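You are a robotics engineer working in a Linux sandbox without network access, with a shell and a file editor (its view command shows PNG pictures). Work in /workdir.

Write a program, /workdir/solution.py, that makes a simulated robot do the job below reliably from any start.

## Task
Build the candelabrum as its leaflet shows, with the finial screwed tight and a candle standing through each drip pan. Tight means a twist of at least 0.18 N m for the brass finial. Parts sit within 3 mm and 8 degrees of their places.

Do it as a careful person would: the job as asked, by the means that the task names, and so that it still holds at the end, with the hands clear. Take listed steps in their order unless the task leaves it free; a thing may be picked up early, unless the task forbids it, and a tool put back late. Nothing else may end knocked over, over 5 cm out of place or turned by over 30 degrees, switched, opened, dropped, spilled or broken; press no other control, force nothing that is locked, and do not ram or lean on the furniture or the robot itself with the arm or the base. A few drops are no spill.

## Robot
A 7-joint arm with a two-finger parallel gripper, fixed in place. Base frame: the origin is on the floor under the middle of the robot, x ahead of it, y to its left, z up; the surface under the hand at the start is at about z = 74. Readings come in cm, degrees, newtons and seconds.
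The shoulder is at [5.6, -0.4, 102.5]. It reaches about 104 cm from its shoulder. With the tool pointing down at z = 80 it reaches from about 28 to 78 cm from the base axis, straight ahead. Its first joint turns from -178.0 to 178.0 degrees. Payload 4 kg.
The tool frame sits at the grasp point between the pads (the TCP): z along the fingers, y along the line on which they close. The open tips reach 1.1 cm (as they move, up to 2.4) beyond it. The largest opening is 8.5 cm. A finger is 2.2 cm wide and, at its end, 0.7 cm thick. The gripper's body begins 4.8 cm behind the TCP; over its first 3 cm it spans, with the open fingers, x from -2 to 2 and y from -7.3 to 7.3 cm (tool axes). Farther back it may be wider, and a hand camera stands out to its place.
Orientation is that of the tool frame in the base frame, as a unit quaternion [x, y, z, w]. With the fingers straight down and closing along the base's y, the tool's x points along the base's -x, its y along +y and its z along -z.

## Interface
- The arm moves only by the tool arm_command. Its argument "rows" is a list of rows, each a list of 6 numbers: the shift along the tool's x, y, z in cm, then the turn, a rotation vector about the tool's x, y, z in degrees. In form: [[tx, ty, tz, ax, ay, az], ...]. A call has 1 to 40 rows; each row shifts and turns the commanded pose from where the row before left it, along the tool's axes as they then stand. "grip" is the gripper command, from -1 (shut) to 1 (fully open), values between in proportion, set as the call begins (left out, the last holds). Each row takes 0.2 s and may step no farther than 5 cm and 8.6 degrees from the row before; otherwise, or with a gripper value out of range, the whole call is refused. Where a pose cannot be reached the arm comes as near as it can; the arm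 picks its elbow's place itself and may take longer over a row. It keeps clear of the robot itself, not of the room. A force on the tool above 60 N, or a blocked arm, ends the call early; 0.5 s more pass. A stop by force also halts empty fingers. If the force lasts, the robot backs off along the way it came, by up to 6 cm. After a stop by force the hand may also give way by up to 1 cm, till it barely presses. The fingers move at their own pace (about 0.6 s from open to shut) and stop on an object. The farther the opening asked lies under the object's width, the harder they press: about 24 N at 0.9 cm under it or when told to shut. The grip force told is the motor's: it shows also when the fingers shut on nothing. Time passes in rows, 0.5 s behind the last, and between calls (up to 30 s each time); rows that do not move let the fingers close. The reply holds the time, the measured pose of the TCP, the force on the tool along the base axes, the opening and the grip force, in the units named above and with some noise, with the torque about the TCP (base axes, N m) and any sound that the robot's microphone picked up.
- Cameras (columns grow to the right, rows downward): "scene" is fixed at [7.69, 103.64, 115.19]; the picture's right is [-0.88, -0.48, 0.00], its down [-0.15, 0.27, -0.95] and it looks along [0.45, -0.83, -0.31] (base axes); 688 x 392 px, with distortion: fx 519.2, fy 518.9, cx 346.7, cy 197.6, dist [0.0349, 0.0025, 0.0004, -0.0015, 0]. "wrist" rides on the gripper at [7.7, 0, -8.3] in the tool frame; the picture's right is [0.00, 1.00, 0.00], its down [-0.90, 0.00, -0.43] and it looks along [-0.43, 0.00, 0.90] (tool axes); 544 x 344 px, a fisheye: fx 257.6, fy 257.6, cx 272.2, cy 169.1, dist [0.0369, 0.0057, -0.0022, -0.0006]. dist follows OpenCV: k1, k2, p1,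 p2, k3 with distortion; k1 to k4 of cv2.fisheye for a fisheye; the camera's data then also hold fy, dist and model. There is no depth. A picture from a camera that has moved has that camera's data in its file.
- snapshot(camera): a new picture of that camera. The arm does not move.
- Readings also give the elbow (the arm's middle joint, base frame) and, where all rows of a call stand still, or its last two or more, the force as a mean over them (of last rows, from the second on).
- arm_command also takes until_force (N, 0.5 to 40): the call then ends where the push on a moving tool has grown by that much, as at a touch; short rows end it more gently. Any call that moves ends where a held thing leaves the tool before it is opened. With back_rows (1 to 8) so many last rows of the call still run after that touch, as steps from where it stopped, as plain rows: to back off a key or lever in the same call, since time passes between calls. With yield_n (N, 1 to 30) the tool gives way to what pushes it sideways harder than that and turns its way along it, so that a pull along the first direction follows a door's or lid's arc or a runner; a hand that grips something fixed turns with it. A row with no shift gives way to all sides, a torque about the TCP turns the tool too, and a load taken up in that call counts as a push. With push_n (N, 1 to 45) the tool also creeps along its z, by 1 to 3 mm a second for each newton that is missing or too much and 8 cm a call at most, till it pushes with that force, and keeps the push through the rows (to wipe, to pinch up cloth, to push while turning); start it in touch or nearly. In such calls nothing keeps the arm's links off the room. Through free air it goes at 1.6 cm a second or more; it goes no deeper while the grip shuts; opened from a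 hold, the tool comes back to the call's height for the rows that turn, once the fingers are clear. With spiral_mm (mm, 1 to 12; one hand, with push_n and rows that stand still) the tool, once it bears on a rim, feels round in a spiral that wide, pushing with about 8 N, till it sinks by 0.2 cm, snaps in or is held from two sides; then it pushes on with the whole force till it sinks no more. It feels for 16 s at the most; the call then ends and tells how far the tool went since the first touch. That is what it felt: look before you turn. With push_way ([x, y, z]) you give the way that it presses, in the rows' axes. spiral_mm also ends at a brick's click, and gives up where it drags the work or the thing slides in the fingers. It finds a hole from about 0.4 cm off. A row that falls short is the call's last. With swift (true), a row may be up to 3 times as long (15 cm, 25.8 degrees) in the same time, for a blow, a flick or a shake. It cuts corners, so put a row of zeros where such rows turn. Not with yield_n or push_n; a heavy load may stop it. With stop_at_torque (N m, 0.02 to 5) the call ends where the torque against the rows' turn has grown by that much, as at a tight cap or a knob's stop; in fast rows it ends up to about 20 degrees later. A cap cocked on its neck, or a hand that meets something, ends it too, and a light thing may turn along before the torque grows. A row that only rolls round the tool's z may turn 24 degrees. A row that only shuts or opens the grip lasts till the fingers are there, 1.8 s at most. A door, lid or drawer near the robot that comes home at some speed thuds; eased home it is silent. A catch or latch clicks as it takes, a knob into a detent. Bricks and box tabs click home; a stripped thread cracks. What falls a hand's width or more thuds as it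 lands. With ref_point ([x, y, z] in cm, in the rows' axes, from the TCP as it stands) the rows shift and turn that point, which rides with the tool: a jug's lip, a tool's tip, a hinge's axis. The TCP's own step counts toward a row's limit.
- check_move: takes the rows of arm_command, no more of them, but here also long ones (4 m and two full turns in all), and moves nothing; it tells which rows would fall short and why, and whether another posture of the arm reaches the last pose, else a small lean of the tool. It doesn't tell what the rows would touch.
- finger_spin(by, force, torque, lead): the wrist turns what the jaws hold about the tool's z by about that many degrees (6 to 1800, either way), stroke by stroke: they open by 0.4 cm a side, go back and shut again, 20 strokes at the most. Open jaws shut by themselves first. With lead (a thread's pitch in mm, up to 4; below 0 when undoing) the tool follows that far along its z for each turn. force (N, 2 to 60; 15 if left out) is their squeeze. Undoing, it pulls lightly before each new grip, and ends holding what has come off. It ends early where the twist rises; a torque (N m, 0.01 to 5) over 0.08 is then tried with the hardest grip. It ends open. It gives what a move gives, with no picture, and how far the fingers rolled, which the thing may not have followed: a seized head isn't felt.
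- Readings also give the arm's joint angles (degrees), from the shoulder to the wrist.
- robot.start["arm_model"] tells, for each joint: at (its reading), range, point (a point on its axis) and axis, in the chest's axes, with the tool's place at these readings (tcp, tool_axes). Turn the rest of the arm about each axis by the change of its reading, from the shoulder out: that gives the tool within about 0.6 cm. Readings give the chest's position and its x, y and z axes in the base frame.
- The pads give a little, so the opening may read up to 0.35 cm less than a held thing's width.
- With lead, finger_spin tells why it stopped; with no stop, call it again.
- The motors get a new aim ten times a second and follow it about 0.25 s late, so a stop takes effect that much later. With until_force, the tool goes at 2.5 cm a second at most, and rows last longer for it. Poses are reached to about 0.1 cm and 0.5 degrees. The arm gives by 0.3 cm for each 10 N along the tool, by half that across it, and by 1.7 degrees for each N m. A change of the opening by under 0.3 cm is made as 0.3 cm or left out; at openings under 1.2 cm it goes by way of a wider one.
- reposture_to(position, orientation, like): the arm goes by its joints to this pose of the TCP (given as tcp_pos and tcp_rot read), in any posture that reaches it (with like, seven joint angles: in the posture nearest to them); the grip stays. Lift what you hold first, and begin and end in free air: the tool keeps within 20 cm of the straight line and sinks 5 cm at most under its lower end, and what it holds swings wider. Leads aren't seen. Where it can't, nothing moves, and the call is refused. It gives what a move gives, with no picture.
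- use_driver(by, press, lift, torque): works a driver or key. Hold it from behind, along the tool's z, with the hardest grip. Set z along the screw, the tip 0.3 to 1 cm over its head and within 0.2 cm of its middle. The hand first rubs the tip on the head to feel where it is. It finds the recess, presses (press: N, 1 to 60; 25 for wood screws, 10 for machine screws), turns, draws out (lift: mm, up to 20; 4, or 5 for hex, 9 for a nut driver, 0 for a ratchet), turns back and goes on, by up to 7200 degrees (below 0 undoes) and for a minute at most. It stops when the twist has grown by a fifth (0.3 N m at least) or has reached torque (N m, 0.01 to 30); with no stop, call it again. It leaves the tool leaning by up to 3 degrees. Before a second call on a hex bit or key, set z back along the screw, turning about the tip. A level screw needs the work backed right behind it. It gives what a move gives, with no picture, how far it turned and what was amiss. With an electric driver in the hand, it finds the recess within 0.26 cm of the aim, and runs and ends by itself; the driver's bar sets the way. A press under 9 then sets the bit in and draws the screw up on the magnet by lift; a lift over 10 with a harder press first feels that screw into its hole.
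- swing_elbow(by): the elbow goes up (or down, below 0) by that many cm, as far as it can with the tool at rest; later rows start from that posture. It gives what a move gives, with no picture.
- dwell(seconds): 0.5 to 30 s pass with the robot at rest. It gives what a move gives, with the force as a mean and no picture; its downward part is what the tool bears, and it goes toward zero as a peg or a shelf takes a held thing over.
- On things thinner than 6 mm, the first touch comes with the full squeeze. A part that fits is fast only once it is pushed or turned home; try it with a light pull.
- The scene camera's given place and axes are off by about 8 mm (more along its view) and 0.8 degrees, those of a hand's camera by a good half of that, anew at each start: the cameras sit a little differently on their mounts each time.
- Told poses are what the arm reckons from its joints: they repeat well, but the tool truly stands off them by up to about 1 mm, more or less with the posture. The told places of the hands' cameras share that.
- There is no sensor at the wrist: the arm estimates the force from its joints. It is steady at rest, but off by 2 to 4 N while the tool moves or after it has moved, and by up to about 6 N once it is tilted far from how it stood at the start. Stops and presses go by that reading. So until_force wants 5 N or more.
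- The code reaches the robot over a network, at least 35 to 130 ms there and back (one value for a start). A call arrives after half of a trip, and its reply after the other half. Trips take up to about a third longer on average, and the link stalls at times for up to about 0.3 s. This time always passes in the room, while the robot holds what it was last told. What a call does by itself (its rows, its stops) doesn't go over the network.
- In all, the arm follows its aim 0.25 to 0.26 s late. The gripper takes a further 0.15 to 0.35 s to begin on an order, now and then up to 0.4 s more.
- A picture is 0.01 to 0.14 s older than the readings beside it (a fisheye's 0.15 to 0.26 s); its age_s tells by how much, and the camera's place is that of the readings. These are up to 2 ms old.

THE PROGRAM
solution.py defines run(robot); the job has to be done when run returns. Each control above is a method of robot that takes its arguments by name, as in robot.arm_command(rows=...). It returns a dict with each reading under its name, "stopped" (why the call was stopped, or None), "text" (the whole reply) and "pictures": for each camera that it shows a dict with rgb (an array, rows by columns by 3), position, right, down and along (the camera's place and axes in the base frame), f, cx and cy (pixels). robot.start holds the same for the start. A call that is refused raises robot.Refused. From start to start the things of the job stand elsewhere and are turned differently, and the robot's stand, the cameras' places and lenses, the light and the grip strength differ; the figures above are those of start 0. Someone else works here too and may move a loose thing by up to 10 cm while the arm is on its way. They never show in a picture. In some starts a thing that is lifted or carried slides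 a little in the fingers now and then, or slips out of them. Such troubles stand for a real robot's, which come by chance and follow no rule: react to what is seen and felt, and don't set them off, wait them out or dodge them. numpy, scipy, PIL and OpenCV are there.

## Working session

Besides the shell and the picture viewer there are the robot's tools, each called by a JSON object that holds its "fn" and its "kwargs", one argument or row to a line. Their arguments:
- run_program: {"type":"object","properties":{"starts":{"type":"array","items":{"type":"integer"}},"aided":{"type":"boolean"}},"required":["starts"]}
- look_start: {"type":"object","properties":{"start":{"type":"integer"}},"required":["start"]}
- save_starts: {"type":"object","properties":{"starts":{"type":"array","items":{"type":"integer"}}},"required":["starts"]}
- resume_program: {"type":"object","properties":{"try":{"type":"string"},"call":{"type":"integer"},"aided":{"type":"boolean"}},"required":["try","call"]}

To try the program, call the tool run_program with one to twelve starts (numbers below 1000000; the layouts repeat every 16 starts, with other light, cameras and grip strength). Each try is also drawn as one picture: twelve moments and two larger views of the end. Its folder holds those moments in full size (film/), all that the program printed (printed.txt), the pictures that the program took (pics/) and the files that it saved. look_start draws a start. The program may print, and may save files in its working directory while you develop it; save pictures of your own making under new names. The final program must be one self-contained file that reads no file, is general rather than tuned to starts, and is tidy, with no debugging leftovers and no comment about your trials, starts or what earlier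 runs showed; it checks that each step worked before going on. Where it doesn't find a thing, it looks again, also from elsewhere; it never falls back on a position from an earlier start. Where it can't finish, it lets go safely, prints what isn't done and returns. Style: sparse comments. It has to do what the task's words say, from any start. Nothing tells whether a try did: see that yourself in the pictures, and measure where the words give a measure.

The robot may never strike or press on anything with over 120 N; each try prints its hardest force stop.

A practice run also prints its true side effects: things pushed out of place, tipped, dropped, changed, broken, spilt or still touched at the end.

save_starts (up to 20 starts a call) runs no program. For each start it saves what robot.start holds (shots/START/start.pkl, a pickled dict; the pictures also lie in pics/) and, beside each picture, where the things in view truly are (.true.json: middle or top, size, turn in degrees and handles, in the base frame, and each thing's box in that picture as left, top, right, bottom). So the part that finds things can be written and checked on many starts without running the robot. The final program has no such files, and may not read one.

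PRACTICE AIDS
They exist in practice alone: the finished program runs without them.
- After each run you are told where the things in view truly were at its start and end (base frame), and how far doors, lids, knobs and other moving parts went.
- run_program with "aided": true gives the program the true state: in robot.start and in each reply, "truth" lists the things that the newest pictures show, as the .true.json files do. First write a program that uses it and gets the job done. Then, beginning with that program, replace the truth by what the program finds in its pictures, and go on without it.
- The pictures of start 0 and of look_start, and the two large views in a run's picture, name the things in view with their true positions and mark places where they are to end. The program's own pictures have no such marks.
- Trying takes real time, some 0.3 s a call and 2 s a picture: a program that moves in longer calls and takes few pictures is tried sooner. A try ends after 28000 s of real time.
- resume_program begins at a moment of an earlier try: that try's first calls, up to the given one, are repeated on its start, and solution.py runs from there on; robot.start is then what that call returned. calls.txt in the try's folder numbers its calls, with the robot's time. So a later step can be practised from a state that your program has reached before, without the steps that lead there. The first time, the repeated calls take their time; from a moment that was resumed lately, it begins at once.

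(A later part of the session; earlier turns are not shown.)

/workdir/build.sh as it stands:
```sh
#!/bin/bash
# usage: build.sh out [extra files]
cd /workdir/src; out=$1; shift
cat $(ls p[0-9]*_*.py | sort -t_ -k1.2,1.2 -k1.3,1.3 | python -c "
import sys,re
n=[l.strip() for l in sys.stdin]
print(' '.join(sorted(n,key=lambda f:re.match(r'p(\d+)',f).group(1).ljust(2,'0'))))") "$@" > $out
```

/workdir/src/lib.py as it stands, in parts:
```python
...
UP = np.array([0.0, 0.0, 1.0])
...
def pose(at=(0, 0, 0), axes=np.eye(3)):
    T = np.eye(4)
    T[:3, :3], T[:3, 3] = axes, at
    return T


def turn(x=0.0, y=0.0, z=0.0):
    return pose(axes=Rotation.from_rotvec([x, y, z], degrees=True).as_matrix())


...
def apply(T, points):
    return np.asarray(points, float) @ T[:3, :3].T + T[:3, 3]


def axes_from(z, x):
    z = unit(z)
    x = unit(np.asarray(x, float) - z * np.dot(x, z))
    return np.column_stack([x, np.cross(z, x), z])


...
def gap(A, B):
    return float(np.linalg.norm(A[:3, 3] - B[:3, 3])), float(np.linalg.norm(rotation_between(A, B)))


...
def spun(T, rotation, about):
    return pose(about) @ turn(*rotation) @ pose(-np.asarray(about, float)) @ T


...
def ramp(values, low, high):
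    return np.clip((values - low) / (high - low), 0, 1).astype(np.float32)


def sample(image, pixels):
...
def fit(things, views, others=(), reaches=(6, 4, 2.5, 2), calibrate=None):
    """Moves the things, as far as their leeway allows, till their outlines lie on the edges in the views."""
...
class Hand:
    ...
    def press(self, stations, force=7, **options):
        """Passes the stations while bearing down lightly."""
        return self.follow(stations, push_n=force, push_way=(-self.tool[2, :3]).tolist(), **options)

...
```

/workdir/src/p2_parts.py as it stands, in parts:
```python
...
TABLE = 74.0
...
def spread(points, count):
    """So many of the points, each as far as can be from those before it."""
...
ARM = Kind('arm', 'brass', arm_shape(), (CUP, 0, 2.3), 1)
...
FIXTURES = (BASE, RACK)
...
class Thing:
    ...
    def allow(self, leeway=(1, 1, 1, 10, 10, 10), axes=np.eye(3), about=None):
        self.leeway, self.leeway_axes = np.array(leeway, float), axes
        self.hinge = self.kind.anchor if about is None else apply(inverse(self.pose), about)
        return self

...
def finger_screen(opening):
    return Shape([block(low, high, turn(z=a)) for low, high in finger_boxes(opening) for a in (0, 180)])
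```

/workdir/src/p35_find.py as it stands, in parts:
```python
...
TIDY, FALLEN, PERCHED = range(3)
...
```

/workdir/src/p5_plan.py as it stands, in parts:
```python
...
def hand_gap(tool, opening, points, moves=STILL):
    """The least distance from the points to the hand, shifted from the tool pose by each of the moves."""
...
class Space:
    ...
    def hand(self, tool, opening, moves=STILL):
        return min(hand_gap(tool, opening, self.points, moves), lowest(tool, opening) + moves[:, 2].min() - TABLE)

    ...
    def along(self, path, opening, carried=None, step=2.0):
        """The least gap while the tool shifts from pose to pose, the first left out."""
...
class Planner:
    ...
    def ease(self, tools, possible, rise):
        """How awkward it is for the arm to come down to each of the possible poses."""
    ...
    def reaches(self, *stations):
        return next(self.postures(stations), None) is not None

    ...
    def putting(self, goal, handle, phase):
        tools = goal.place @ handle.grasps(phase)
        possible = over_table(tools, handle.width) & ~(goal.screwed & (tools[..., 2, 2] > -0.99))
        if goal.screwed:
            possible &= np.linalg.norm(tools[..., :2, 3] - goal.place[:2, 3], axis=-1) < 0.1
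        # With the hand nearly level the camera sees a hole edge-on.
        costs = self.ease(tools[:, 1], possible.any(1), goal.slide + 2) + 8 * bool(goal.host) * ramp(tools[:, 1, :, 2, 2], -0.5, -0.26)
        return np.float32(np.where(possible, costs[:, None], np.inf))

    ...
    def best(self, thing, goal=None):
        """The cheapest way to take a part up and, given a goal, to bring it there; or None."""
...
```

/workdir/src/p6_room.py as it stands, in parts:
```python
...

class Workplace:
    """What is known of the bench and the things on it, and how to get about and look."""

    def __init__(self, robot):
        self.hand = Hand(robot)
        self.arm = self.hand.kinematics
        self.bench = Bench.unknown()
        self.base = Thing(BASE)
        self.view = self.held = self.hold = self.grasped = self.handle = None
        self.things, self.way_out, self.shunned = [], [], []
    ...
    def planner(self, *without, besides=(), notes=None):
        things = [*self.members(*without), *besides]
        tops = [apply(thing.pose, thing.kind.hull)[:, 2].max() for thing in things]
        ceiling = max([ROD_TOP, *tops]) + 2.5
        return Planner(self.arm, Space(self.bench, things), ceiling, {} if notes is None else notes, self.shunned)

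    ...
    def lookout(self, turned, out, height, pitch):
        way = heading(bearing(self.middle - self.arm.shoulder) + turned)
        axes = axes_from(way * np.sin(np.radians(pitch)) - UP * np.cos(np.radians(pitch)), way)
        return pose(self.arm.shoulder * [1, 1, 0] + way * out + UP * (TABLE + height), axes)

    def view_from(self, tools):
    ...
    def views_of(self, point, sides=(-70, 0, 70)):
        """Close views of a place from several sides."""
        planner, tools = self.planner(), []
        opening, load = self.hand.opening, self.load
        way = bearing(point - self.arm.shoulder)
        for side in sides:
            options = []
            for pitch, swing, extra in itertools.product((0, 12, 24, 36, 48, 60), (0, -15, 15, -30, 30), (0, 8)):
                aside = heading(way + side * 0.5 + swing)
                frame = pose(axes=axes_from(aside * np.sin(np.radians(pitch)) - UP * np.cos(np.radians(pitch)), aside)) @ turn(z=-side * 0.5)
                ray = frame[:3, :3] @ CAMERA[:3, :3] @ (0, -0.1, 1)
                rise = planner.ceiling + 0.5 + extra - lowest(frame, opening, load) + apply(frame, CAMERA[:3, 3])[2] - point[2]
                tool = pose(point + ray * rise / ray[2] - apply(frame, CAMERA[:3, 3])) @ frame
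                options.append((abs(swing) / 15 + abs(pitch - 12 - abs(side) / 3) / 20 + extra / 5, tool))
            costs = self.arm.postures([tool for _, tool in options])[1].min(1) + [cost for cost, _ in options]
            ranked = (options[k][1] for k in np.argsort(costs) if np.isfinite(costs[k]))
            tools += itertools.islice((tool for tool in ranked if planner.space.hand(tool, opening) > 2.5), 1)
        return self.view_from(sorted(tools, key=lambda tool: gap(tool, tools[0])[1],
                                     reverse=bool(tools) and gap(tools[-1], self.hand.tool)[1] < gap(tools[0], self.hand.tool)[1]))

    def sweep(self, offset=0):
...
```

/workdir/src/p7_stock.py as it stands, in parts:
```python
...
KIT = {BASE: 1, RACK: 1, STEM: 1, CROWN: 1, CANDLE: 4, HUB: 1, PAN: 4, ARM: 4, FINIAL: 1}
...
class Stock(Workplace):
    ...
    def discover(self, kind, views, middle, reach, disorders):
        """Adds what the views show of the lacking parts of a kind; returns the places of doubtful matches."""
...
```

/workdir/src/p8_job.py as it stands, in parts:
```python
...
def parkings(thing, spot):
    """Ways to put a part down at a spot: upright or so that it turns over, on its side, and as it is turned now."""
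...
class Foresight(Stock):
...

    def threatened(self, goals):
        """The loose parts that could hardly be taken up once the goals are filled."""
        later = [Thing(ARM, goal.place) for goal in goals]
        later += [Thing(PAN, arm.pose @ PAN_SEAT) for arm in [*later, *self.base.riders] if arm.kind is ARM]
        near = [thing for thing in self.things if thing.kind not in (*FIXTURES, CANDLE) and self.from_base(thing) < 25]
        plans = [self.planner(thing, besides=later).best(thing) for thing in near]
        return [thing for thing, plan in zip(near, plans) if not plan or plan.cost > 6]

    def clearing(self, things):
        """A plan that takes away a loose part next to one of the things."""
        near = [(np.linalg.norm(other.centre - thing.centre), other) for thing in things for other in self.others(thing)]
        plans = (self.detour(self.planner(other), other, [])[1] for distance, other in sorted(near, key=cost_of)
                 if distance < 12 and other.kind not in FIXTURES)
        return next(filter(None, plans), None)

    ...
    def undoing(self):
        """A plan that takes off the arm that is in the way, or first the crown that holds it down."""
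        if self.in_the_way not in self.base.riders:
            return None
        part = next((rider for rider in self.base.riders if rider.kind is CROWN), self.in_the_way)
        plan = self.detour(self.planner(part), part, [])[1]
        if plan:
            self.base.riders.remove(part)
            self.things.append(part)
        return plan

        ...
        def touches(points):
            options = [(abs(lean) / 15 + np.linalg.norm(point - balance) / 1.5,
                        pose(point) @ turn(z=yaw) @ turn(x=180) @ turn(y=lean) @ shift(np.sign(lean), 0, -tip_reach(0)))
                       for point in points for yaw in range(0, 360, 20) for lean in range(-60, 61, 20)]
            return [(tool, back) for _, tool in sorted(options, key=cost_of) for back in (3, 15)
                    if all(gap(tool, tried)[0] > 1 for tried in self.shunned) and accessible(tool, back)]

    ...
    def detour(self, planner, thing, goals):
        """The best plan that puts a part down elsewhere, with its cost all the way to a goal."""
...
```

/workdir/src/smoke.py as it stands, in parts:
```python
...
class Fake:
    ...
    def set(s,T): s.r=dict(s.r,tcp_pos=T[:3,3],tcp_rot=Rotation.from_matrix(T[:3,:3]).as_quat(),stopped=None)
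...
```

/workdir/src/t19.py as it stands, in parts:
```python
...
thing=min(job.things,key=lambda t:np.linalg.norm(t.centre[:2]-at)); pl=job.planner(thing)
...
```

```bash
cd /workdir/src; sed -n 331,700p p8_job.py
```

```text
            raise Trouble(f'the {goal.kind.name} does not show clearly in the fingers')
        leads = self.check([view])
        if leads:
            raise Trouble('something is no longer where it was', leads)
        if goal.host:
            self.refit_base([view])
        if goal.host not in (None, self.base):
            fit([goal.host.allow([0.04, 0.04, 0.01, 0.1, 0.1, 1.0], about=goal.host.pose[:3, 3])], [view], self.things, (4, 2.5, 2))

    def settle(self, target):
        for _ in range(3):
            self.go(target, 1.0)
            distance, angle = gap(self.hand.tool, target)
            if distance < 0.035 and angle < 0.2:
                break

    def lower(self, goal):
        """Slides the part straight down till it bears on something."""
        hand = self.hand
        home = goal.raised(hand.tool, -self.height_over(goal))
        for height, pace in ((goal.slide - 3, 0.1), (1.0, 0.4), (-0.8, 0.08)):
            for _ in range(2):
                before = self.height_over(goal)
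                if height > -0.8 and not 0.9 < height < before:
                    break
                stopped = hand.move(goal.raised(home, height), pace, until_force=7 if pace < 0.2 else 9)
                if not self.holding():
                    raise Trouble(f'the {goal.kind.name} left the fingers')
                if not stopped:
                    break
                if pace < 0.2 or before - self.height_over(goal) < 0.3:
                    return
                pace = 0.15

    def rock(self, goal):
        """Frees a part that has stuck on its way down."""
        tool = self.hand.tool
        foot = apply(tool @ self.hold, (0, 0, -1.0 * (goal.kind is ARM)))
        sway, twist = 3.0 if goal.kind is ARM else 2.0, 7.0 if goal.kind is HUB else 2.0
        self.hand.press([spun(tool, np.sin(t / 2) ** 0.5 * np.array([sway * np.cos(3 * t), sway * np.sin(3 * t), twist * np.sin(2 * t)]), foot)
                         for t in np.linspace(0, 2 * np.pi - 1e-9, 40)], 5 if goal.kind is ARM else 7)

    def grope(self, goal):
        """Feels round for the hole: by sliding, or in steps for a part that would swivel or sweep a pan along."""
        hand, tool = self.hand, self.hand.tool
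        if goal.kind not in PEGGED:
            return hand.press([tool] * 5, spiral_mm=4)
        clear = goal.raised(tool, goal.slide + 0.4 - self.height_over(goal))
        for a in (0, 180, 60, 240, 120, 300):
            hand.move(goal.raised(hand.tool, clear[2, 3] - hand.tool[2, 3]), 0.4)
            self.settle(pose(0.3 * heading(a)) @ clear)
            self.lower(goal)
            if self.height_over(goal) < ENTERED:
                break

    def coax(self, goal, attempt):
        """Helps on a part that has stopped short."""
        pegged = goal.kind in PEGGED
        if goal.last_bit < self.height_over(goal) < goal.slide - 0.2:
            self.urge(goal, self.rock)
        if self.height_over(goal) > (ENTERED if pegged else goal.last_bit) and (attempt or not pegged):
            self.urge(goal, self.grope)
        if goal.last_bit < self.height_over(goal) < (ENTERED if pegged else goal.slide - 0.8):
            self.urge(goal, self.rock)

    def urge(self, goal, means):
        before = self.height_over(goal)
        means(goal)
        if goal.last_bit < self.height_over(goal) < before - 0.3:
            self.hand.move(goal.raised(self.hand.tool, 0.15))
            self.lower(goal)

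    def at_home(self, goal):
        """Whether the held part is as far down as it should be, and not beside its place or askew."""
        place = inverse(goal.place) @ self.hand.tool @ self.hold
        least = 0.3 if goal.screwed else -0.7
        return least < place[2, 3] < goal.last_bit and np.hypot(*place[:2, 3]) < 0.9 and angle_between(place[:3, 2], UP) < 15

    def put(self, goal, near):
        planner, hand, hold = self.planner(), self.hand, self.hold
        vantage = self.vantage(goal, near)
        high = planner.above(vantage, hand.opening, self.load)
        self.travel([high, vantage, self.aim(goal, goal.slide, near), self.aim(goal, 0, near)])
        self.sight(goal)
        for attempt in range(2):
            if gap(hold, self.hold)[0] > 2.5 or gap(hold, self.hold)[1] > 14:
                self.misheld = attempt > 0
                raise Trouble(f'the {goal.kind.name} has slid in the fingers')
            vantage = self.vantage(goal, near)
            if attempt or gap(hand.tool, vantage)[0] > 1.5:
                self.go(vantage, 1.5)
                self.sight(goal)
            self.go(self.aim(goal, goal.slide + 1.8, near), 1.0)
            self.settle(self.aim(goal, goal.slide + 0.6, near))
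            self.way_out = [self.aim(goal, goal.slide + 1.8, near)]
            self.lower(goal)
            if not goal.host:
                return
            self.coax(goal, attempt)
            felt, felt_hold = self.at_home(goal), self.hold
            clearly = goal.kind is not CANDLE and self.refit_held(self.look()) > GOOD
            if self.at_home(goal) and (felt or clearly):
                return
            if felt and not clearly and goal.kind is not ARM:
                self.hold = felt_hold
                return
            self.way_out.insert(0, goal.raised(hand.tool, max(self.way_out[0][2, 3] - 1.2 - hand.tool[2, 3], 0)))
            self.withdraw()
        self.misheld = True
        raise Trouble(f'the {goal.kind.name} does not go home', [goal.place[:3, 3]])

    def let_go(self):
        thing, hand = self.held, self.hand
        thing.pose = hand.tool @ self.hold
        hand.grip(self.handle.width + 1.2)
        self.held, self.way_out, self.shunned = None, [hand.tool @ shift(z=-5)], []
        return thing

    def destination(self, goals):
        """The goal that the held part can best be brought to, else a place on the table, and its pose there."""
        planner, thing = self.planner(), self.held
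        spots = ([goal for goal in sum(parkings(thing, spot), [])] for spot in self.free_spots(planner, thing.centre))
        for targets in itertools.chain([goals], spots):
            options = [(*planner.placing(goal, self.handle.width, self.hold, self.hand.joints), goal) for goal in targets]
            cost, near, goal = min(options, key=cost_of, default=(np.inf, None, None))
            if np.isfinite(cost):
                return goal, near
        raise Trouble(f'there is no place to put the {thing.kind.name} down')


# ---------------------------------------------------------------- the job

TWIST, PITCH = 0.28, 1.25
SETBACKS = (Trouble, ValueError, LookupError)
SAG = spun(np.eye(4), (0, 2, 0), (0, 0, -PEG / 2))


class Job(Handling):
    tight = False

    def steps(self):
        base = self.base
        yield [Goal(STEM, shift(z=4.4), 15.0, 1.0, base)]
        yield [Goal(HUB, shift(z=11.0), 8.4, 0.8, base)]
        hub = next(rider for rider in base.riders if rider.kind is HUB)
        yield [Goal(ARM, turn(z=a) @ shift(SOCKET, 0, 3.2), PEG, 0.3, hub) for a in (0, 90, 180, 270)]
        yield [Goal(CROWN, shift(z=14.25), 5.15, 1.0, base)]
        yield [Goal(FINIAL, shift(z=18.25), 1.2, 1.0, base)]
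        arms = [rider for rider in base.riders if rider.kind is ARM]
        yield [Goal(PAN, PAN_SEAT, 0.7, 0.3, arm) for arm in arms]
        yield [Goal(CANDLE, shift(CUP, 0, 1.65), 3.6, 1.3, arm) for arm in arms]

    def rider_at(self, goal):
        return next((rider for rider in self.base.riders if rider.kind is goal.kind and gap(rider.pose, goal.place)[0] < 1.5), None)

    def open_goals(self):
        """What is left of the first step that is not done."""
        left = ([goal for goal in goals if not self.rider_at(goal) or goal.screwed and not self.tight] for goals in self.steps())
        return next(filter(None, left), [])

    def seen_at(self, goal, views):
        """How much too high a part shows at a goal, or None if the views do not show it there."""
        others = [member for member in self.members() if member is not self.rider_at(goal)]
        others = [Thing(member.kind, member.pose) for member in others]
        rest = goal.place @ SAG if goal.kind is ARM else goal.place
        parts = [Thing(goal.kind, raised(rest, height)) for height in (0, 0.7)]
        for part in parts:
            fit([part.allow([0.04, 0.04, 0.08, 0.5, 0.5, 1.0], about=part.pose[:3, 3])], views, others, (5, 4, 2.5, 2))
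            part.quality = quality(part)
        part = parts[1] if parts[1].quality > parts[0].quality + 0.1 else parts[0]
        aside = np.linalg.norm((part.pose - rest)[:2, 3])
        return part.pose[2, 3] - rest[2, 3] if part.quality > FAIR and aside < 0.3 and part.tilt < 7 else None

    def seated(self, goal, views):
        """Whether the views show a part at the goal; if so it counts as built in from now on."""
        self.refit_base(views)
        height = self.seen_at(goal, views)
        there = height is not None and -0.5 < height < (1.3 if goal.screwed else 0.3)
        rider = self.rider_at(goal)
        if rider and not there:
            self.base.riders.remove(rider)
        if there and not rider:
            self.base.riders.append(Thing(goal.kind, goal.place @ SAG if goal.kind is ARM else goal.place))
        return there

    def astray(self, goal, views):
        """Looks for a part that has come to rest over or just beside its place; if there is one, it counts as loose."""
        asides = [0 * UP, *circle(0, 0, 0, 0.8, 6 * (goal.kind in (PAN, CANDLE, FINIAL)))]
        places = [pose(aside + height * UP) @ goal.place for height in np.arange(0.6, goal.slide + 0.2, 0.8) for aside in asides]
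        places += [spun(pose(aside) @ goal.place, tip * np.cross(UP, aside), apply(goal.place, PAN.anchor))
                   for aside in asides[1:] for tip in (25, 50) if goal.kind is PAN]
        parts = [Thing(goal.kind, place) for place in places]
        for part in parts:
            fit([part.allow([0.3, 0.3, 0.3, 4, 4, 4])], views[:1], self.things)
            part.quality = quality(part)
        for part in sorted(parts, key=lambda part: -part.quality)[:3]:
            if self.lacking(goal.kind) and refit(part, views, self.things, 0.3) > GOOD and not overlaps(part, self.things):
                above = [rider for rider in self.base.riders if rider.kind is CANDLE and gap(rider.pose, part.pose)[0] < 4]
                self.base.riders = [rider for rider in self.base.riders if rider not in above]
                self.things += [part, *above]

    def spin(self, by, torque):
        """Turns the finial between the fingers; tells whether the twist rose as high as asked."""
        stopped = self.hand.do('finger_spin', by=by, force=15, torque=torque, lead=PITCH)
        self.held, self.way_out = None, [self.hand.tool @ shift(z=-5)]
        return bool(stopped) and 'torque asked' in stopped

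    def screw(self, goal):
        """Spins the finial down its thread till it is tight."""
        for turns in range(9):
            torque = TWIST if turns < 6 else 0.75 * TWIST
            firm = self.spin(1080, torque)
            if firm:
                # The twist is read with some noise, so the finial gets a firmer pull and must then hold the twist again.
                self.spin(120, 1.5 * TWIST)
                firm = self.spin(90, torque)
            view = self.look()
            self.refit_base([view])
            height = self.seen_at(goal, [view])
            if height is None:
                raise Trouble('the finial does not show on the rod', [goal.place[:3, 3]])
            if firm and height < 0.35:
                self.tight = self.seated(goal, [view])
                return
            if firm or turns > 2 and height > 0.7:
                break
        self.unscrew(goal)

    def unscrew(self, goal):
        """Takes off a finial that has bound or will not take."""
        hand = self.hand
        for _ in range(3):
            hand.do('finger_spin', by=-1080, force=30, lead=-PITCH)
            if hand.reading['grasp_force'] > 8:
                break
        hand.grip(0)
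        self.handle, self.way_out = HANDLES[FINIAL][0], [hand.tool @ shift(z=-5)]
        if hand.move(hand.tool @ shift(z=-1.5), 0.1, until_force=7) or not self.holding():
            hand.grip(self.handle.width + 1.6)
        else:
            self.base.riders = [rider for rider in self.base.riders if rider.kind is not FINIAL]
            self.held = Thing(FINIAL, hand.tool @ self.hold)
        raise Trouble('the finial does not screw down', [goal.place[:3, 3]])

    def return_to_finial(self, goal):
        hand, handle = self.hand, HANDLES[FINIAL][0]
        hold = inverse(handle.frame @ handle.styles[len(LEANS) // 2, 0, 0])
        cost, place = self.planner(self.rider_at(goal)).placing(goal, handle.width, hold, hand.joints)
        if not np.isfinite(cost):
            raise Trouble('the finial cannot be reached from above')
        self.hold = self.grasped = hold
        self.travel([self.planner().above(self.aim(goal, 6, place), 4.4), self.aim(goal, 6, place), self.aim(goal, 0, place)])
        hand.grip(handle.width + 1.6)
        self.go(self.aim(goal, 6, place))
        view = self.watch()
        self.refit_base([view])
        height = self.seen_at(goal, [view])
        if height is None:
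            raise Trouble('the finial does not show on the rod', [goal.place[:3, 3]])
        self.way_out = [self.aim(goal, 6, place)]
        self.settle(self.aim(goal, 3.5, place))
        self.go(self.aim(goal, max(height, 0), place), 0.4, until_force=9)

    def advance(self, goals):
        """Makes one move with one part."""
        if not self.held and self.rider_at(goals[0]):
            self.return_to_finial(goals[0])
            return self.screw(goals[0])
        if self.held:
            goals = [goal for goal in goals if goal.kind is self.held.kind and not (self.handle.spare or self.misheld)]
        else:
            plan = self.undoing() or self.choose(goals) or self.make_room(goals[0].kind)
            self.pick(plan)
            goals = [plan.goal]
        goal, near = self.destination(goals)
        self.put(goal, near)
        if goal.screwed:
            return self.screw(goal)
        thing = self.let_go()
        self.withdraw()
        view = self.look()
        if not goal.host and refit(thing, [view], self.things, 0.4) > GOOD:
            self.things.append(thing)
        elif not goal.host:
            self.take_stock([thing.centre])
        elif not self.seated(goal, [view]):
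            raise Trouble(f'the {goal.kind.name} does not sit right', [goal.place[:3, 3]])

    def recover(self, trouble, setbacks):
        """Finds out how things stand after a step has failed for so many times in a row."""
        leads, self.in_the_way = trouble.leads, None
        if self.held and not self.holding():
            leads.insert(0, self.hand.tool[:3, 3] * [1, 1, 0] + (TABLE + 2) * UP)
            self.held = None
        self.withdraw()
        goals = [goal for goal in self.open_goals() if self.lacking(goal.kind) or self.rider_at(goal)]
        if goals and not self.lacking(BASE) and any(np.linalg.norm((lead - self.base.centre)[:2]) < 16 for lead in leads):
            views = self.views_of(apply(self.base.pose, (0, 0, 14)))
            leads += self.check(views)
            for goal in goals * (not self.lacking(BASE)):
                if not self.seated(goal, views):
                    self.astray(goal, views)
        if setbacks % 3 == 2 and not leads:
            leads = self.survey(4 * setbacks % 26 - 13)
        self.take_stock(leads)

    def inspect(self):
        """Looks the finished piece over; a part that is not in its place counts as loose again."""
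        views = self.views_of(apply(self.base.pose, (0, 0, 14)))
        leads = self.check(views)
        if not leads:
            leads = [goal.place[:3, 3] for goals in self.steps() for goal in goals
                     if goal.kind in (PAN, CANDLE) and not self.seated(goal, views)]
        if leads:
            raise Trouble('the finished piece does not look right', leads)

    def build(self):
        moves, setbacks, trouble = collections.Counter(), 0, Trouble('nothing has been seen yet')
        while True:
            moves[len(self.base.riders)] += 1
            if moves[len(self.base.riders)] > 24:
                raise trouble or Trouble('no move leads further')
            try:
                if trouble:
                    self.recover(trouble, setbacks)
                    trouble = None
                elif self.open_goals():
                    self.advance(self.open_goals())
                    setbacks = 0
                else:
                    return self.inspect()
            except SETBACKS as setback:
                trouble, setbacks = Trouble(str(setback), getattr(setback, 'leads', ())), setbacks + 1

    def retire(self):
        """Puts down what is held, as gently as still can be, and takes the hand away."""
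        for _ in range(3):
            try:
                if self.held and self.holding():
                    self.advance([])
                return self.rise(self.planner())
            except SETBACKS:
                continue


def run(robot):
    job = Job(robot)
    try:
        job.build()
    except Trouble as trouble:
        job.retire()
        missing = [f'{KIT[kind] - count} {kind.name}' for kind in KIT if kind not in FIXTURES
                   for count in [sum(rider.kind is kind for rider in job.base.riders)] if count < KIT[kind]]
        print(f'Not finished, as {trouble}. Not in place: {", ".join(missing) or "nothing"}. Finial tight: {job.tight}.')
```

```bash
cd /workdir/src; ../build.sh /tmp/final.py; awk 'length>130 {print FILENAME":"FNR": "length}' p*_*.py | wc -l; awk 'length>140 {print FILENAME":"FNR": "length}' p*_*.py; python - <<'E'
import ast,re,collections
src=open('/tmp/final.py').read(); t=ast.parse(src)
names=[]
for n in ast.walk(t):
    if isinstance(n,(ast.FunctionDef,ast.ClassDef)): names.append(n.name)
    if isinstance(n,ast.Import): names+= [a.asname or a.name for a in n.names]
    if isinstance(n,ast.ImportFrom): names+= [a.asname or a.name for a in n.names]
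    if isinstance(n,ast.Name) and isinstance(n.ctx,ast.Store): names.append(n.id)
    if isinstance(n,ast.Attribute) and isinstance(n.ctx,ast.Store): names.append(n.attr)
    if isinstance(n,ast.arg): names.append(n.arg)
for n in sorted(set(names)):
    if len(re.findall(r'\b'+n+r'\b',src))<2: print('unused',n)
# unused locals/args per function
for f in ast.walk(t):
    if isinstance(f,ast.FunctionDef):
        st={n.id for n in ast.walk(f) if isinstance(n,ast.Name) and isinstance(n.ctx,ast.Store)}|{a.arg for a in f.args.args}
        ld={n.id for n in ast.walk(f) if isinstance(n,ast.Name) and isinstance(n.ctx,ast.Load)}
        u=st-ld-{'_','self'}
        if u: print(f.name,u)
# undefined globals
import builtins
glob={n.id for n in ast.walk(t) if isinstance(n,ast.Name) and isinstance(n.ctx,ast.Store)}|set(names)|set(dir(builtins))|{h.name for h in ast.walk(t) if isinstance(h,ast.ExceptHandler)}
print({n.id for n in ast.walk(t) if isinstance(n,ast.Name) and isinstance(n.ctx,ast.Load)}-glob)
E
cat smoke.py
```

```text
17
p2_parts.py:66: 146
p35_find.py:83: 142
p6_room.py:114: 141
p7_stock.py:88: 143
p8_job.py:40: 141
p8_job.py:370: 143
unused __call__
unused run
set()
import sys,os; sys.path.insert(0,'/workdir/src'); os.makedirs('/tmp/sm',exist_ok=True); os.chdir('/tmp/sm')
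exec(compile(open('/workdir/solution.py').read(),'sol','exec'))
checkpoint=lambda *a: None
R='/workdir/runs/013_start14'
class Fake:
    class Refused(Exception): pass
    def __init__(s,job,views): s.job,s.views=job,views; s.r=dict(job.hand.reading,stopped=None); s.start=s.r; s.n=0
    def set(s,T): s.r=dict(s.r,tcp_pos=T[:3,3],tcp_rot=Rotation.from_matrix(T[:3,:3]).as_quat(),stopped=None)
    def arm_command(s,rows,grip=None,**k):
        T=pose(s.r['tcp_pos'],Rotation.from_quat(s.r['tcp_rot']).as_matrix())
        for r in rows:
            assert np.linalg.norm(r[:3])<5 and np.linalg.norm(r[3:])<8.6
            T=T@shift(*r[:3])@turn(*r[3:])
        s.set(T)
        if grip is not None: s.r.update(opening=max((grip+1)*4.25,2.76),grasp_force=20*(grip<-.5))
        return s.r
    def reposture_to(s,position,orientation,like): s.r=dict(s.r,tcp_pos=position,tcp_rot=orientation,**{'joint angles':like}); return s.r
    def dwell(s,seconds): return dict(s.r,stopped=None)
    def finger_spin(s,**k): s.r=dict(s.r,opening=4.2,grasp_force=0); return dict(s.r,stopped='the twist at the wrist rose to the torque asked for')
def setup(n,views):
    job,_=undump(f'{R}/state_{n}.pkl'); job.grasped=job.hold
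    for v in job.bench.views: v.lens,v.wood=job.hand.lens,job.hand.wood
    f=Fake(job,views); job.hand.robot=Spy(f); it=itertools.cycle(views)
    def look():
        v=undump(f'{R}/view_{next(it):03d}.pkl')[0]; v.load=None; return v
    job.hand.look=look; return job
def attempt(name,f):
    try: print(name,f())
    except Trouble as t: print(name,'Trouble',t)
j=setup(378,[12,12,13,14,14,14]); attempt('advance',lambda:j.advance(j.open_goals())); print(j.tight,len(j.base.riders))
j.tight=False; attempt('advance2',lambda:j.advance(j.open_goals()))
attempt('unscrew',lambda:j.unscrew(j.open_goals()[0] if j.open_goals() else list(j.steps())[4][0]))
attempt('retire',j.retire)
j=setup(407,[15,16,17]); attempt('inspect',j.inspect); attempt('recover',lambda:j.recover(Trouble('x',[j.base.centre]),1))
j=setup(585,[52,53,54]); j.tight=True; attempt('coax',lambda:j.coax(j.open_goals()[0],1)); attempt('candle',lambda:j.advance(j.open_goals()))
R='/workdir/runs/015_start2'
j=setup(278,[52,53]); j.things=[t for t in j.things if t.kind is not ARM or t.centre[0]>60]; j.watch=j.look; attempt('drag',lambda:j.advance(j.open_goals())); attempt('rec',lambda:j.recover(Trouble('x',[np.array([73.,-2,75])]),1)); print([t.kind.name for t in j.things])
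```

```bash
cd /workdir/src; cp -r /workdir/src /tmp/src_bak_024; awk 'length>130 {print FILENAME":"FNR": "$0}' p*_*.py
```

```text
p2_parts.py:66:     [lathe([(0.9, 0), (0.9, 0.42), (0.72, 0.6), (1.05, 0.95), (1.31, 1.3), (1.4, 1.7), (1.4, 2.45), (1.09, 3.3), (0.45, 4.05), (0.03, 4.4)], 24)],
p2_parts.py:69:     [lathe([(1.8, 0), (1.8, 0.8), (2.77, 1.25), (2.77, 2.1), (2.62, 2.1), (2.62, 1.4), (1.15, 1.0), (1.15, 0.7), (1.6, 0.7), (1.6, 0)],
p35_find.py:83:             shades = np.array([np.where(view.lens.covers(at), sample(grey, at), np.nan) for view, grey, at in zip(self.views, greys, pixels)])
p5_plan.py:124:         hidden = (finger_screen(round(self.width, 1)).depth(CAMERA[:3, 3], rays) < 1) | (np.abs(sights[:, :2]) > (0.75, 0.55)).any(1)
p5_plan.py:261:         costs = self.ease(tools[:, 1], possible.any(1), goal.slide + 2) + 8 * bool(goal.host) * ramp(tools[:, 1, :, 2, 2], -0.5, -0.26)
p6_room.py:114:                 frame = pose(axes=axes_from(aside * np.sin(np.radians(pitch)) - UP * np.cos(np.radians(pitch)), aside)) @ turn(z=-side * 0.5)
p6_room.py:123:                                      reverse=bool(tools) and gap(tools[-1], self.hand.tool)[1] < gap(tools[0], self.hand.tool)[1]))
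p7_stock.py:88:         leads = [place for kind in KIT for place in self.discover(kind, views, middle, reach, (TIDY,) if kind in FIXTURES else self.disorders)]
p7_stock.py:90:             leads += [place for kind in KIT if kind not in FIXTURES for place in self.discover(kind, views, middle, reach, (PERCHED,))]
p8_job.py:40:         plans = (self.cheapest([thing], goals) if thing.kind is kind else self.detour(self.planner(thing), thing, [])[1] for thing in urgent)
p8_job.py:87:             return min(space.along([*path[1:], high], 0), hand_gap(tool, 0, space.points)) > 0.4 and planner.reaches(high, path[-1], tool)
p8_job.py:106:         on_top = touches([*spread(own[heights[:-1] < own[:, 2] + 0.12], 7)] + [np.r_[balance[:2], heights[-1]]] * int(around[-1].any()))
p8_job.py:182:         moves[:, :3, :3], moves[:, :3, 3] = turns.as_matrix(), centre - turns.apply(centre) + aside * [1, 0, 0] + along * [0, 0, 1]
p8_job.py:201:                 best = np.array([slide for k, slide in enumerate(best) if (np.linalg.norm(best[:k] - slide, axis=1) > 0.6).all()][:10])
p8_job.py:338:             fit([goal.host.allow([0.04, 0.04, 0.01, 0.1, 0.1, 1.0], about=goal.host.pose[:3, 3])], [view], self.things, (4, 2.5, 2))
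p8_job.py:370:         self.hand.press([spun(tool, np.sin(t / 2) ** 0.5 * np.array([sway * np.cos(3 * t), sway * np.sin(3 * t), twist * np.sin(2 * t)]), foot)
p8_job.py:484:         return next((rider for rider in self.base.riders if rider.kind is goal.kind and gap(rider.pose, goal.place)[0] < 1.5), None)
```

```bash
cd /workdir/src; python - <<'E'
def rep(f,a,b):
    s=open(f).read(); assert s.count(a)==1,(f,a,s.count(a)); open(f,'w').write(s.replace(a,b))
rep('p2_parts.py',"(1.4, 1.7), (1.4, 2.45), (1.09, 3.3), (0.45, 4.05), (0.03, 4.4)], 24)],","(1.4, 1.7), (1.4, 2.45),\n            (1.09, 3.3), (0.45, 4.05), (0.03, 4.4)], 24)],")
rep('p2_parts.py',"(2.62, 1.4), (1.15, 1.0), (1.15, 0.7), (1.6, 0.7), (1.6, 0)],\n           closed=True)]","(2.62, 1.4),\n            (1.15, 1.0), (1.15, 0.7), (1.6, 0.7), (1.6, 0)], closed=True)]")
rep('p35_find.py',"sample(grey, at), np.nan) for view, grey, at in zip(self.views, greys, pixels)])","sample(grey, at), np.nan)\n                               for view, grey, at in zip(self.views, greys, pixels)])")
rep('p5_plan.py',"rays) < 1) | (np.abs(sights[:, :2]) > (0.75, 0.55)).any(1)\n","rays) < 1\n        hidden |= (np.abs(sights[:, :2]) > (0.75, 0.55)).any(1)\n")
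rep('p5_plan.py',"hidden = (finger_screen(round(self.width, 1))","hidden = finger_screen(round(self.width, 1))")
rep('p5_plan.py',"""        # With the hand nearly level the camera sees a hole edge-on.
        costs = self.ease(tools[:, 1], possible.any(1), goal.slide + 2) + 8 * bool(goal.host) * ramp(tools[:, 1, :, 2, 2], -0.5, -0.26)
""","""        costs = self.ease(tools[:, 1], possible.any(1), goal.slide + 2)
        # With the hand nearly level the camera sees a hole edge-on.
        costs += 8 * bool(goal.host) * ramp(tools[:, 1, :, 2, 2], -0.5, -0.26)
""")
rep('p6_room.py',"""                frame = pose(axes=axes_from(aside * np.sin(np.radians(pitch)) - UP * np.cos(np.radians(pitch)), aside)) @ turn(z=-side * 0.5)
""","""                frame = pose(axes=pitched(aside, pitch)) @ turn(z=-side * 0.5)
""")
rep('p6_room.py',"""        axes = axes_from(way * np.sin(np.radians(pitch)) - UP * np.cos(np.radians(pitch)), way)
        return pose(self.arm.shoulder * [1, 1, 0] + way * out + UP * (TABLE + height), axes)
""","""        return pose(self.arm.shoulder * [1, 1, 0] + way * out + UP * (TABLE + height), pitched(way, pitch))
""")
rep('p6_room.py',"""class Workplace:
""",'''def pitched(way, pitch):
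    """The axes of a tool that points down and by so many degrees along a level way."""
    return axes_from(way * np.sin(np.radians(pitch)) - UP * np.cos(np.radians(pitch)), way)


class Workplace:
''')
rep('p6_room.py',"""        return self.view_from(sorted(tools, key=lambda tool: gap(tool, tools[0])[1],
                                     reverse=bool(tools) and gap(tools[-1], self.hand.tool)[1] < gap(tools[0], self.hand.tool)[1]))
""","""        backwards = bool(tools) and gap(tools[-1], self.hand.tool)[1] < gap(tools[0], self.hand.tool)[1]
        return self.view_from(sorted(tools, key=lambda tool: gap(tool, tools[0])[1], reverse=backwards))
""")
rep('p7_stock.py',"""        leads = [place for kind in KIT for place in self.discover(kind, views, middle, reach, (TIDY,) if kind in FIXTURES else self.disorders)]
        if FALLEN in self.disorders:
            leads += [place for kind in KIT if kind not in FIXTURES for place in self.discover(kind, views, middle, reach, (PERCHED,))]
""","""        searches = [(kind, (TIDY,) if kind in FIXTURES else self.disorders) for kind in KIT]
        searches += [(kind, (PERCHED,)) for kind in KIT if kind not in FIXTURES and FALLEN in self.disorders]
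        leads = [place for kind, disorders in searches for place in self.discover(kind, views, middle, reach, disorders)]
""")
rep('p8_job.py',"if thing.kind is kind else self.detour(self.planner(thing), thing, [])[1] for thing in urgent)","if thing.kind is kind else self.setting_aside(thing) for thing in urgent)")
rep('p8_job.py',"""        plans = (self.detour(self.planner(other), other, [])[1] for distance, other in sorted(near, key=cost_of)""","""        plans = (self.setting_aside(other) for distance, other in sorted(near, key=cost_of)""")
rep('p8_job.py',"plan = self.detour(self.planner(part), part, [])[1]","plan = self.setting_aside(part)")
rep('p8_job.py',"""    def threatened(self, goals):""","""    def setting_aside(self, thing):
        return self.detour(self.planner(thing), thing, [])[1]

    def threatened(self, goals):""")
rep('p8_job.py',"""            return min(space.along([*path[1:], high], 0), hand_gap(tool, 0, space.points)) > 0.4 and planner.reaches(high, path[-1], tool)
""","""            room = min(space.along([*path[1:], high], 0), hand_gap(tool, 0, space.points))
            return room > 0.4 and planner.reaches(high, path[-1], tool)
""")
rep('p8_job.py',"""        on_top = touches([*spread(own[heights[:-1] < own[:, 2] + 0.12], 7)] + [np.r_[balance[:2], heights[-1]]] * int(around[-1].any()))
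""","""        over_balance = [np.r_[balance[:2], heights[-1]]] * int(around[-1].any())
        on_top = touches([*spread(own[heights[:-1] < own[:, 2] + 0.12], 7), *over_balance])
""")
rep('p8_job.py',"""        moves[:, :3, :3], moves[:, :3, 3] = turns.as_matrix(), centre - turns.apply(centre) + aside * [1, 0, 0] + along * [0, 0, 1]
""","""        moves[:, :3, :3] = turns.as_matrix()
        moves[:, :3, 3] = centre - turns.apply(centre) + aside * [1, 0, 0] + along * [0, 0, 1]
""")
rep('p8_job.py',"""                best = np.array([slide for k, slide in enumerate(best) if (np.linalg.norm(best[:k] - slide, axis=1) > 0.6).all()][:10])
""","""                best = best[[(np.linalg.norm(best[:k] - slide, axis=1) > 0.6).all() for k, slide in enumerate(best)]][:10]
""")
rep('p8_job.py',"""            fit([goal.host.allow([0.04, 0.04, 0.01, 0.1, 0.1, 1.0], about=goal.host.pose[:3, 3])], [view], self.things, (4, 2.5, 2))
""","""            goal.host.allow([0.04, 0.04, 0.01, 0.1, 0.1, 1.0], about=goal.host.pose[:3, 3])
            fit([goal.host], [view], self.things, (4, 2.5, 2))
""")
rep('p8_job.py',"""        self.hand.press([spun(tool, np.sin(t / 2) ** 0.5 * np.array([sway * np.cos(3 * t), sway * np.sin(3 * t), twist * np.sin(2 * t)]), foot)
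                         for t in np.linspace(0, 2 * np.pi - 1e-9, 40)], 5 if goal.kind is ARM else 7)
""","""        t = np.linspace(0, 2 * np.pi - 1e-9, 40)
        wobbles = np.c_[sway * np.cos(3 * t), sway * np.sin(3 * t), twist * np.sin(2 * t)] * np.sin(t / 2)[:, None] ** 0.5
        self.hand.press([spun(tool, wobble, foot) for wobble in wobbles], 5 if goal.kind is ARM else 7)
""")
rep('p8_job.py',"""        return next((rider for rider in self.base.riders if rider.kind is goal.kind and gap(rider.pose, goal.place)[0] < 1.5), None)
""","""        alike = (rider for rider in self.base.riders if rider.kind is goal.kind)
        return next((rider for rider in alike if gap(rider.pose, goal.place)[0] < 1.5), None)
""")
rep('p8_job.py',"spots = ([goal for goal in sum(parkings(thing, spot), [])] for spot in","spots = (sum(parkings(thing, spot), []) for spot in")
E
awk 'length>130 {print FILENAME":"FNR": "$0}' p*_*.py; ./dv.sh 14 "" ""; python smoke.py 2>&1 | tail -30 | cut -c1-200; cat hooks.py | head -80
```

```text
built
advance Trouble the finial does not go home
False 7
advance2 None
unscrew Trouble the finial does not screw down
retire None
inspect Trouble the finished piece does not look right
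recover None
coax None
candle Trouble the candle does not go home
drag Trouble the arm lay too tight to be grasped
rec None
['marble base', 'rack', 'crown', 'candle', 'candle', 'candle', 'candle', 'drip pan', 'drip pan', 'drip pan', 'drip pan', 'finial', 'arm', 'arm']


# ================================================================ DEV HOOKS
import pickle, time, copyreg, traceback, sys
np.set_printoptions(precision=2, suppress=True, linewidth=200)
KINDS = {k.name: k for k in (BASE, STEM, HUB, ARM, CROWN, FINIAL, PAN, CANDLE, RACK)}
DEV = dict(calls=0, views=[], log=None, robot=None, nview=0)
def log(*a):
    if DEV['log'] is None: DEV['log'] = open('log.txt', 'w', buffering=1)
    print('[%d|%.0f]' % (DEV['calls'], time.process_time()), *a, file=DEV['log'])
class _P(pickle.Pickler):
    def persistent_id(self, o):
        if isinstance(o, Kind): return ('kind', o.name)
        if isinstance(o, Shape):
            for k in KINDS.values():
                if k.shape is o: return ('shape', k.name)
        if isinstance(o, Spy): return ('robot', '')
        if isinstance(o, Handle): return ('handle', next((k.name, h.index(o)) for k, h in HANDLES.items() if o in h))
        if isinstance(o, Edges): return ('none', '')
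        if isinstance(o, View) and self.light: return ('view', o.path) if hasattr(o, 'path') else ('none', '')
        if type(o).__name__ in CLASSES and isinstance(o, type): return None
        if isinstance(o, type) and o.__name__ in CLASSES: return ('class', o.__name__)
CLASSES = ('Job', 'Workplace', 'Hand', 'Thing', 'Lens', 'View', 'Bench', 'Kinematics', 'Goal', 'Plan', 'Stock', 'Foresight', 'Handling')
class _U(pickle.Unpickler):
    def persistent_load(self, p):
        return {'kind': lambda: KINDS[p[1]], 'shape': lambda: KINDS[p[1]].shape, 'robot': lambda: DEV['robot'], 'none': lambda: None, 'view': lambda: undump(p[1])[0], 'handle': lambda: HANDLES[KINDS[p[1][0]]][p[1][1]], 'class': lambda: globals()[p[1]]}[p[0]]()
def dump(o, name, light=True):
    with open(name, 'wb') as f:
        p = _P(f); p.light = light; p.dump(o)
def undump(name):
    o = _U(open(name, 'rb')).load()
    if isinstance(o, tuple) and type(o[0]).__name__ == 'Job': o[0].__dict__.setdefault('shunned', [])
    if type(o).__name__ == 'Job': o.__dict__.setdefault('shunned', [])
    return o
def _lens_state(self):
    return {k: v for k, v in self.__dict__.items() if k not in ('rays', 'masks')}
def _lens_set(self, s):
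    self.__init__(dict(f=s['focal'][0], fy=s['focal'][1], cx=s['centre'][0], cy=s['centre'][1], dist=s['dist'], model='fisheye' if s['fisheye'] else '', rgb=np.zeros(tuple(s['size'][::-1]) + (1,), np.uint8)))
    self.error = s['error']
Lens.__getstate__, Lens.__setstate__ = _lens_state, _lens_set
View.__getstate__ = lambda self: {**self.__dict__, 'maps': {}}
Hand.__getstate__ = lambda self: {**self.__dict__, 'reading': {k: v for k, v in self.reading.items() if k != 'pictures'}}
class Spy:
    def __init__(self, robot):
        self.r, self.start, self.Refused = robot, robot.start, robot.Refused
    def __getattr__(self, name):
        def call(**a):
            try: r = getattr(self.r, name)(**a)
            except self.Refused as e:
                log('REFUSED', name, e); raise
            DEV['calls'] += 1
            if name == 'snapshot':
                DEV['truth'] = r.get('truth'); return r
            b = {k: (len(v) if k == 'rows' else v) for k, v in a.items() if k not in ('position', 'orientation', 'like')}
            if name != 'dwell' or a['seconds'] > 0.5:
                log('   ', name[:6], b, 't%.0f' % r['time'], np.array(r['tcp_pos']), 'F', np.array(r['force']), 'M', np.array(r['wrist_torque']), 'o', r['opening'], 'g', r['grasp_force'], r['stopped'] or '',
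                    '|'.join(l for l in r['text'].split('\n') if l.split(':')[0] not in ('time', 'tcp_pos', 'tcp_rot', 'force', 'wrist_torque', 'opening', 'grasp_force', 'joint angles', 'elbow', 'chest position', 'chest axes') and not l.startswith('joints allow'))[:400],
                    np.round(r['joint angles']) if name == 'reposture_to' else '')
            return r
        return call
def wrap(cls, name, show=None):
    f = getattr(cls, name)
    def g(self, *a, **k):
        if show is None: log('>', name, *[getattr(getattr(x, 'kind', None), 'name', '') for x in a])
        r = f(self, *a, **k)
        if show: show(self, r, *a, **k)
        return r
    setattr(cls, name, g)
def lean_of(T): return angle_between(T[:3, 2], -UP) * np.sign(T[2, 0] + 1e-6)
def describe(p):
    if p is None: return 'None'
    T = p.thing.pose @ inverse(p.hold)
    return ('SPARE ' if p.handle.spare else '') + '%s at %s tilt %.0f cost %.1f (pick lean %.0f roll %.0f, o%.1f, b%d) -> %s' % (p.thing.kind.name, p.thing.centre, p.thing.tilt, p.cost, lean_of(T), np.degrees(np.arcsin(T[2, 1])), p.opening - p.handle.width, p.back, 'GOAL' if p.goal.host else 'park %s tilt %.0f' % (p.goal.place[:3, 3], angle_between(p.goal.place[:3, 2], UP)))
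def flush_view(job):
    if DEV.get('view') is not None:
        v = DEV['view']
        dump((v, [(m.kind, m.pose) for m in job.members()] + ([(job.held.kind, v.load.pose)] if job.held and v.load else []), DEV.get('truth')), 'view_%03d.pkl' % DEV['nview'], light=False)
def _look(job, v):
    DEV['nview'] += 1; DEV['view'] = v; v.path = os.path.abspath('view_%03d.pkl' % DEV['nview']); log('  look', DEV['nview']); flush_view(job)
wrap(Workplace, 'look', _look)
```

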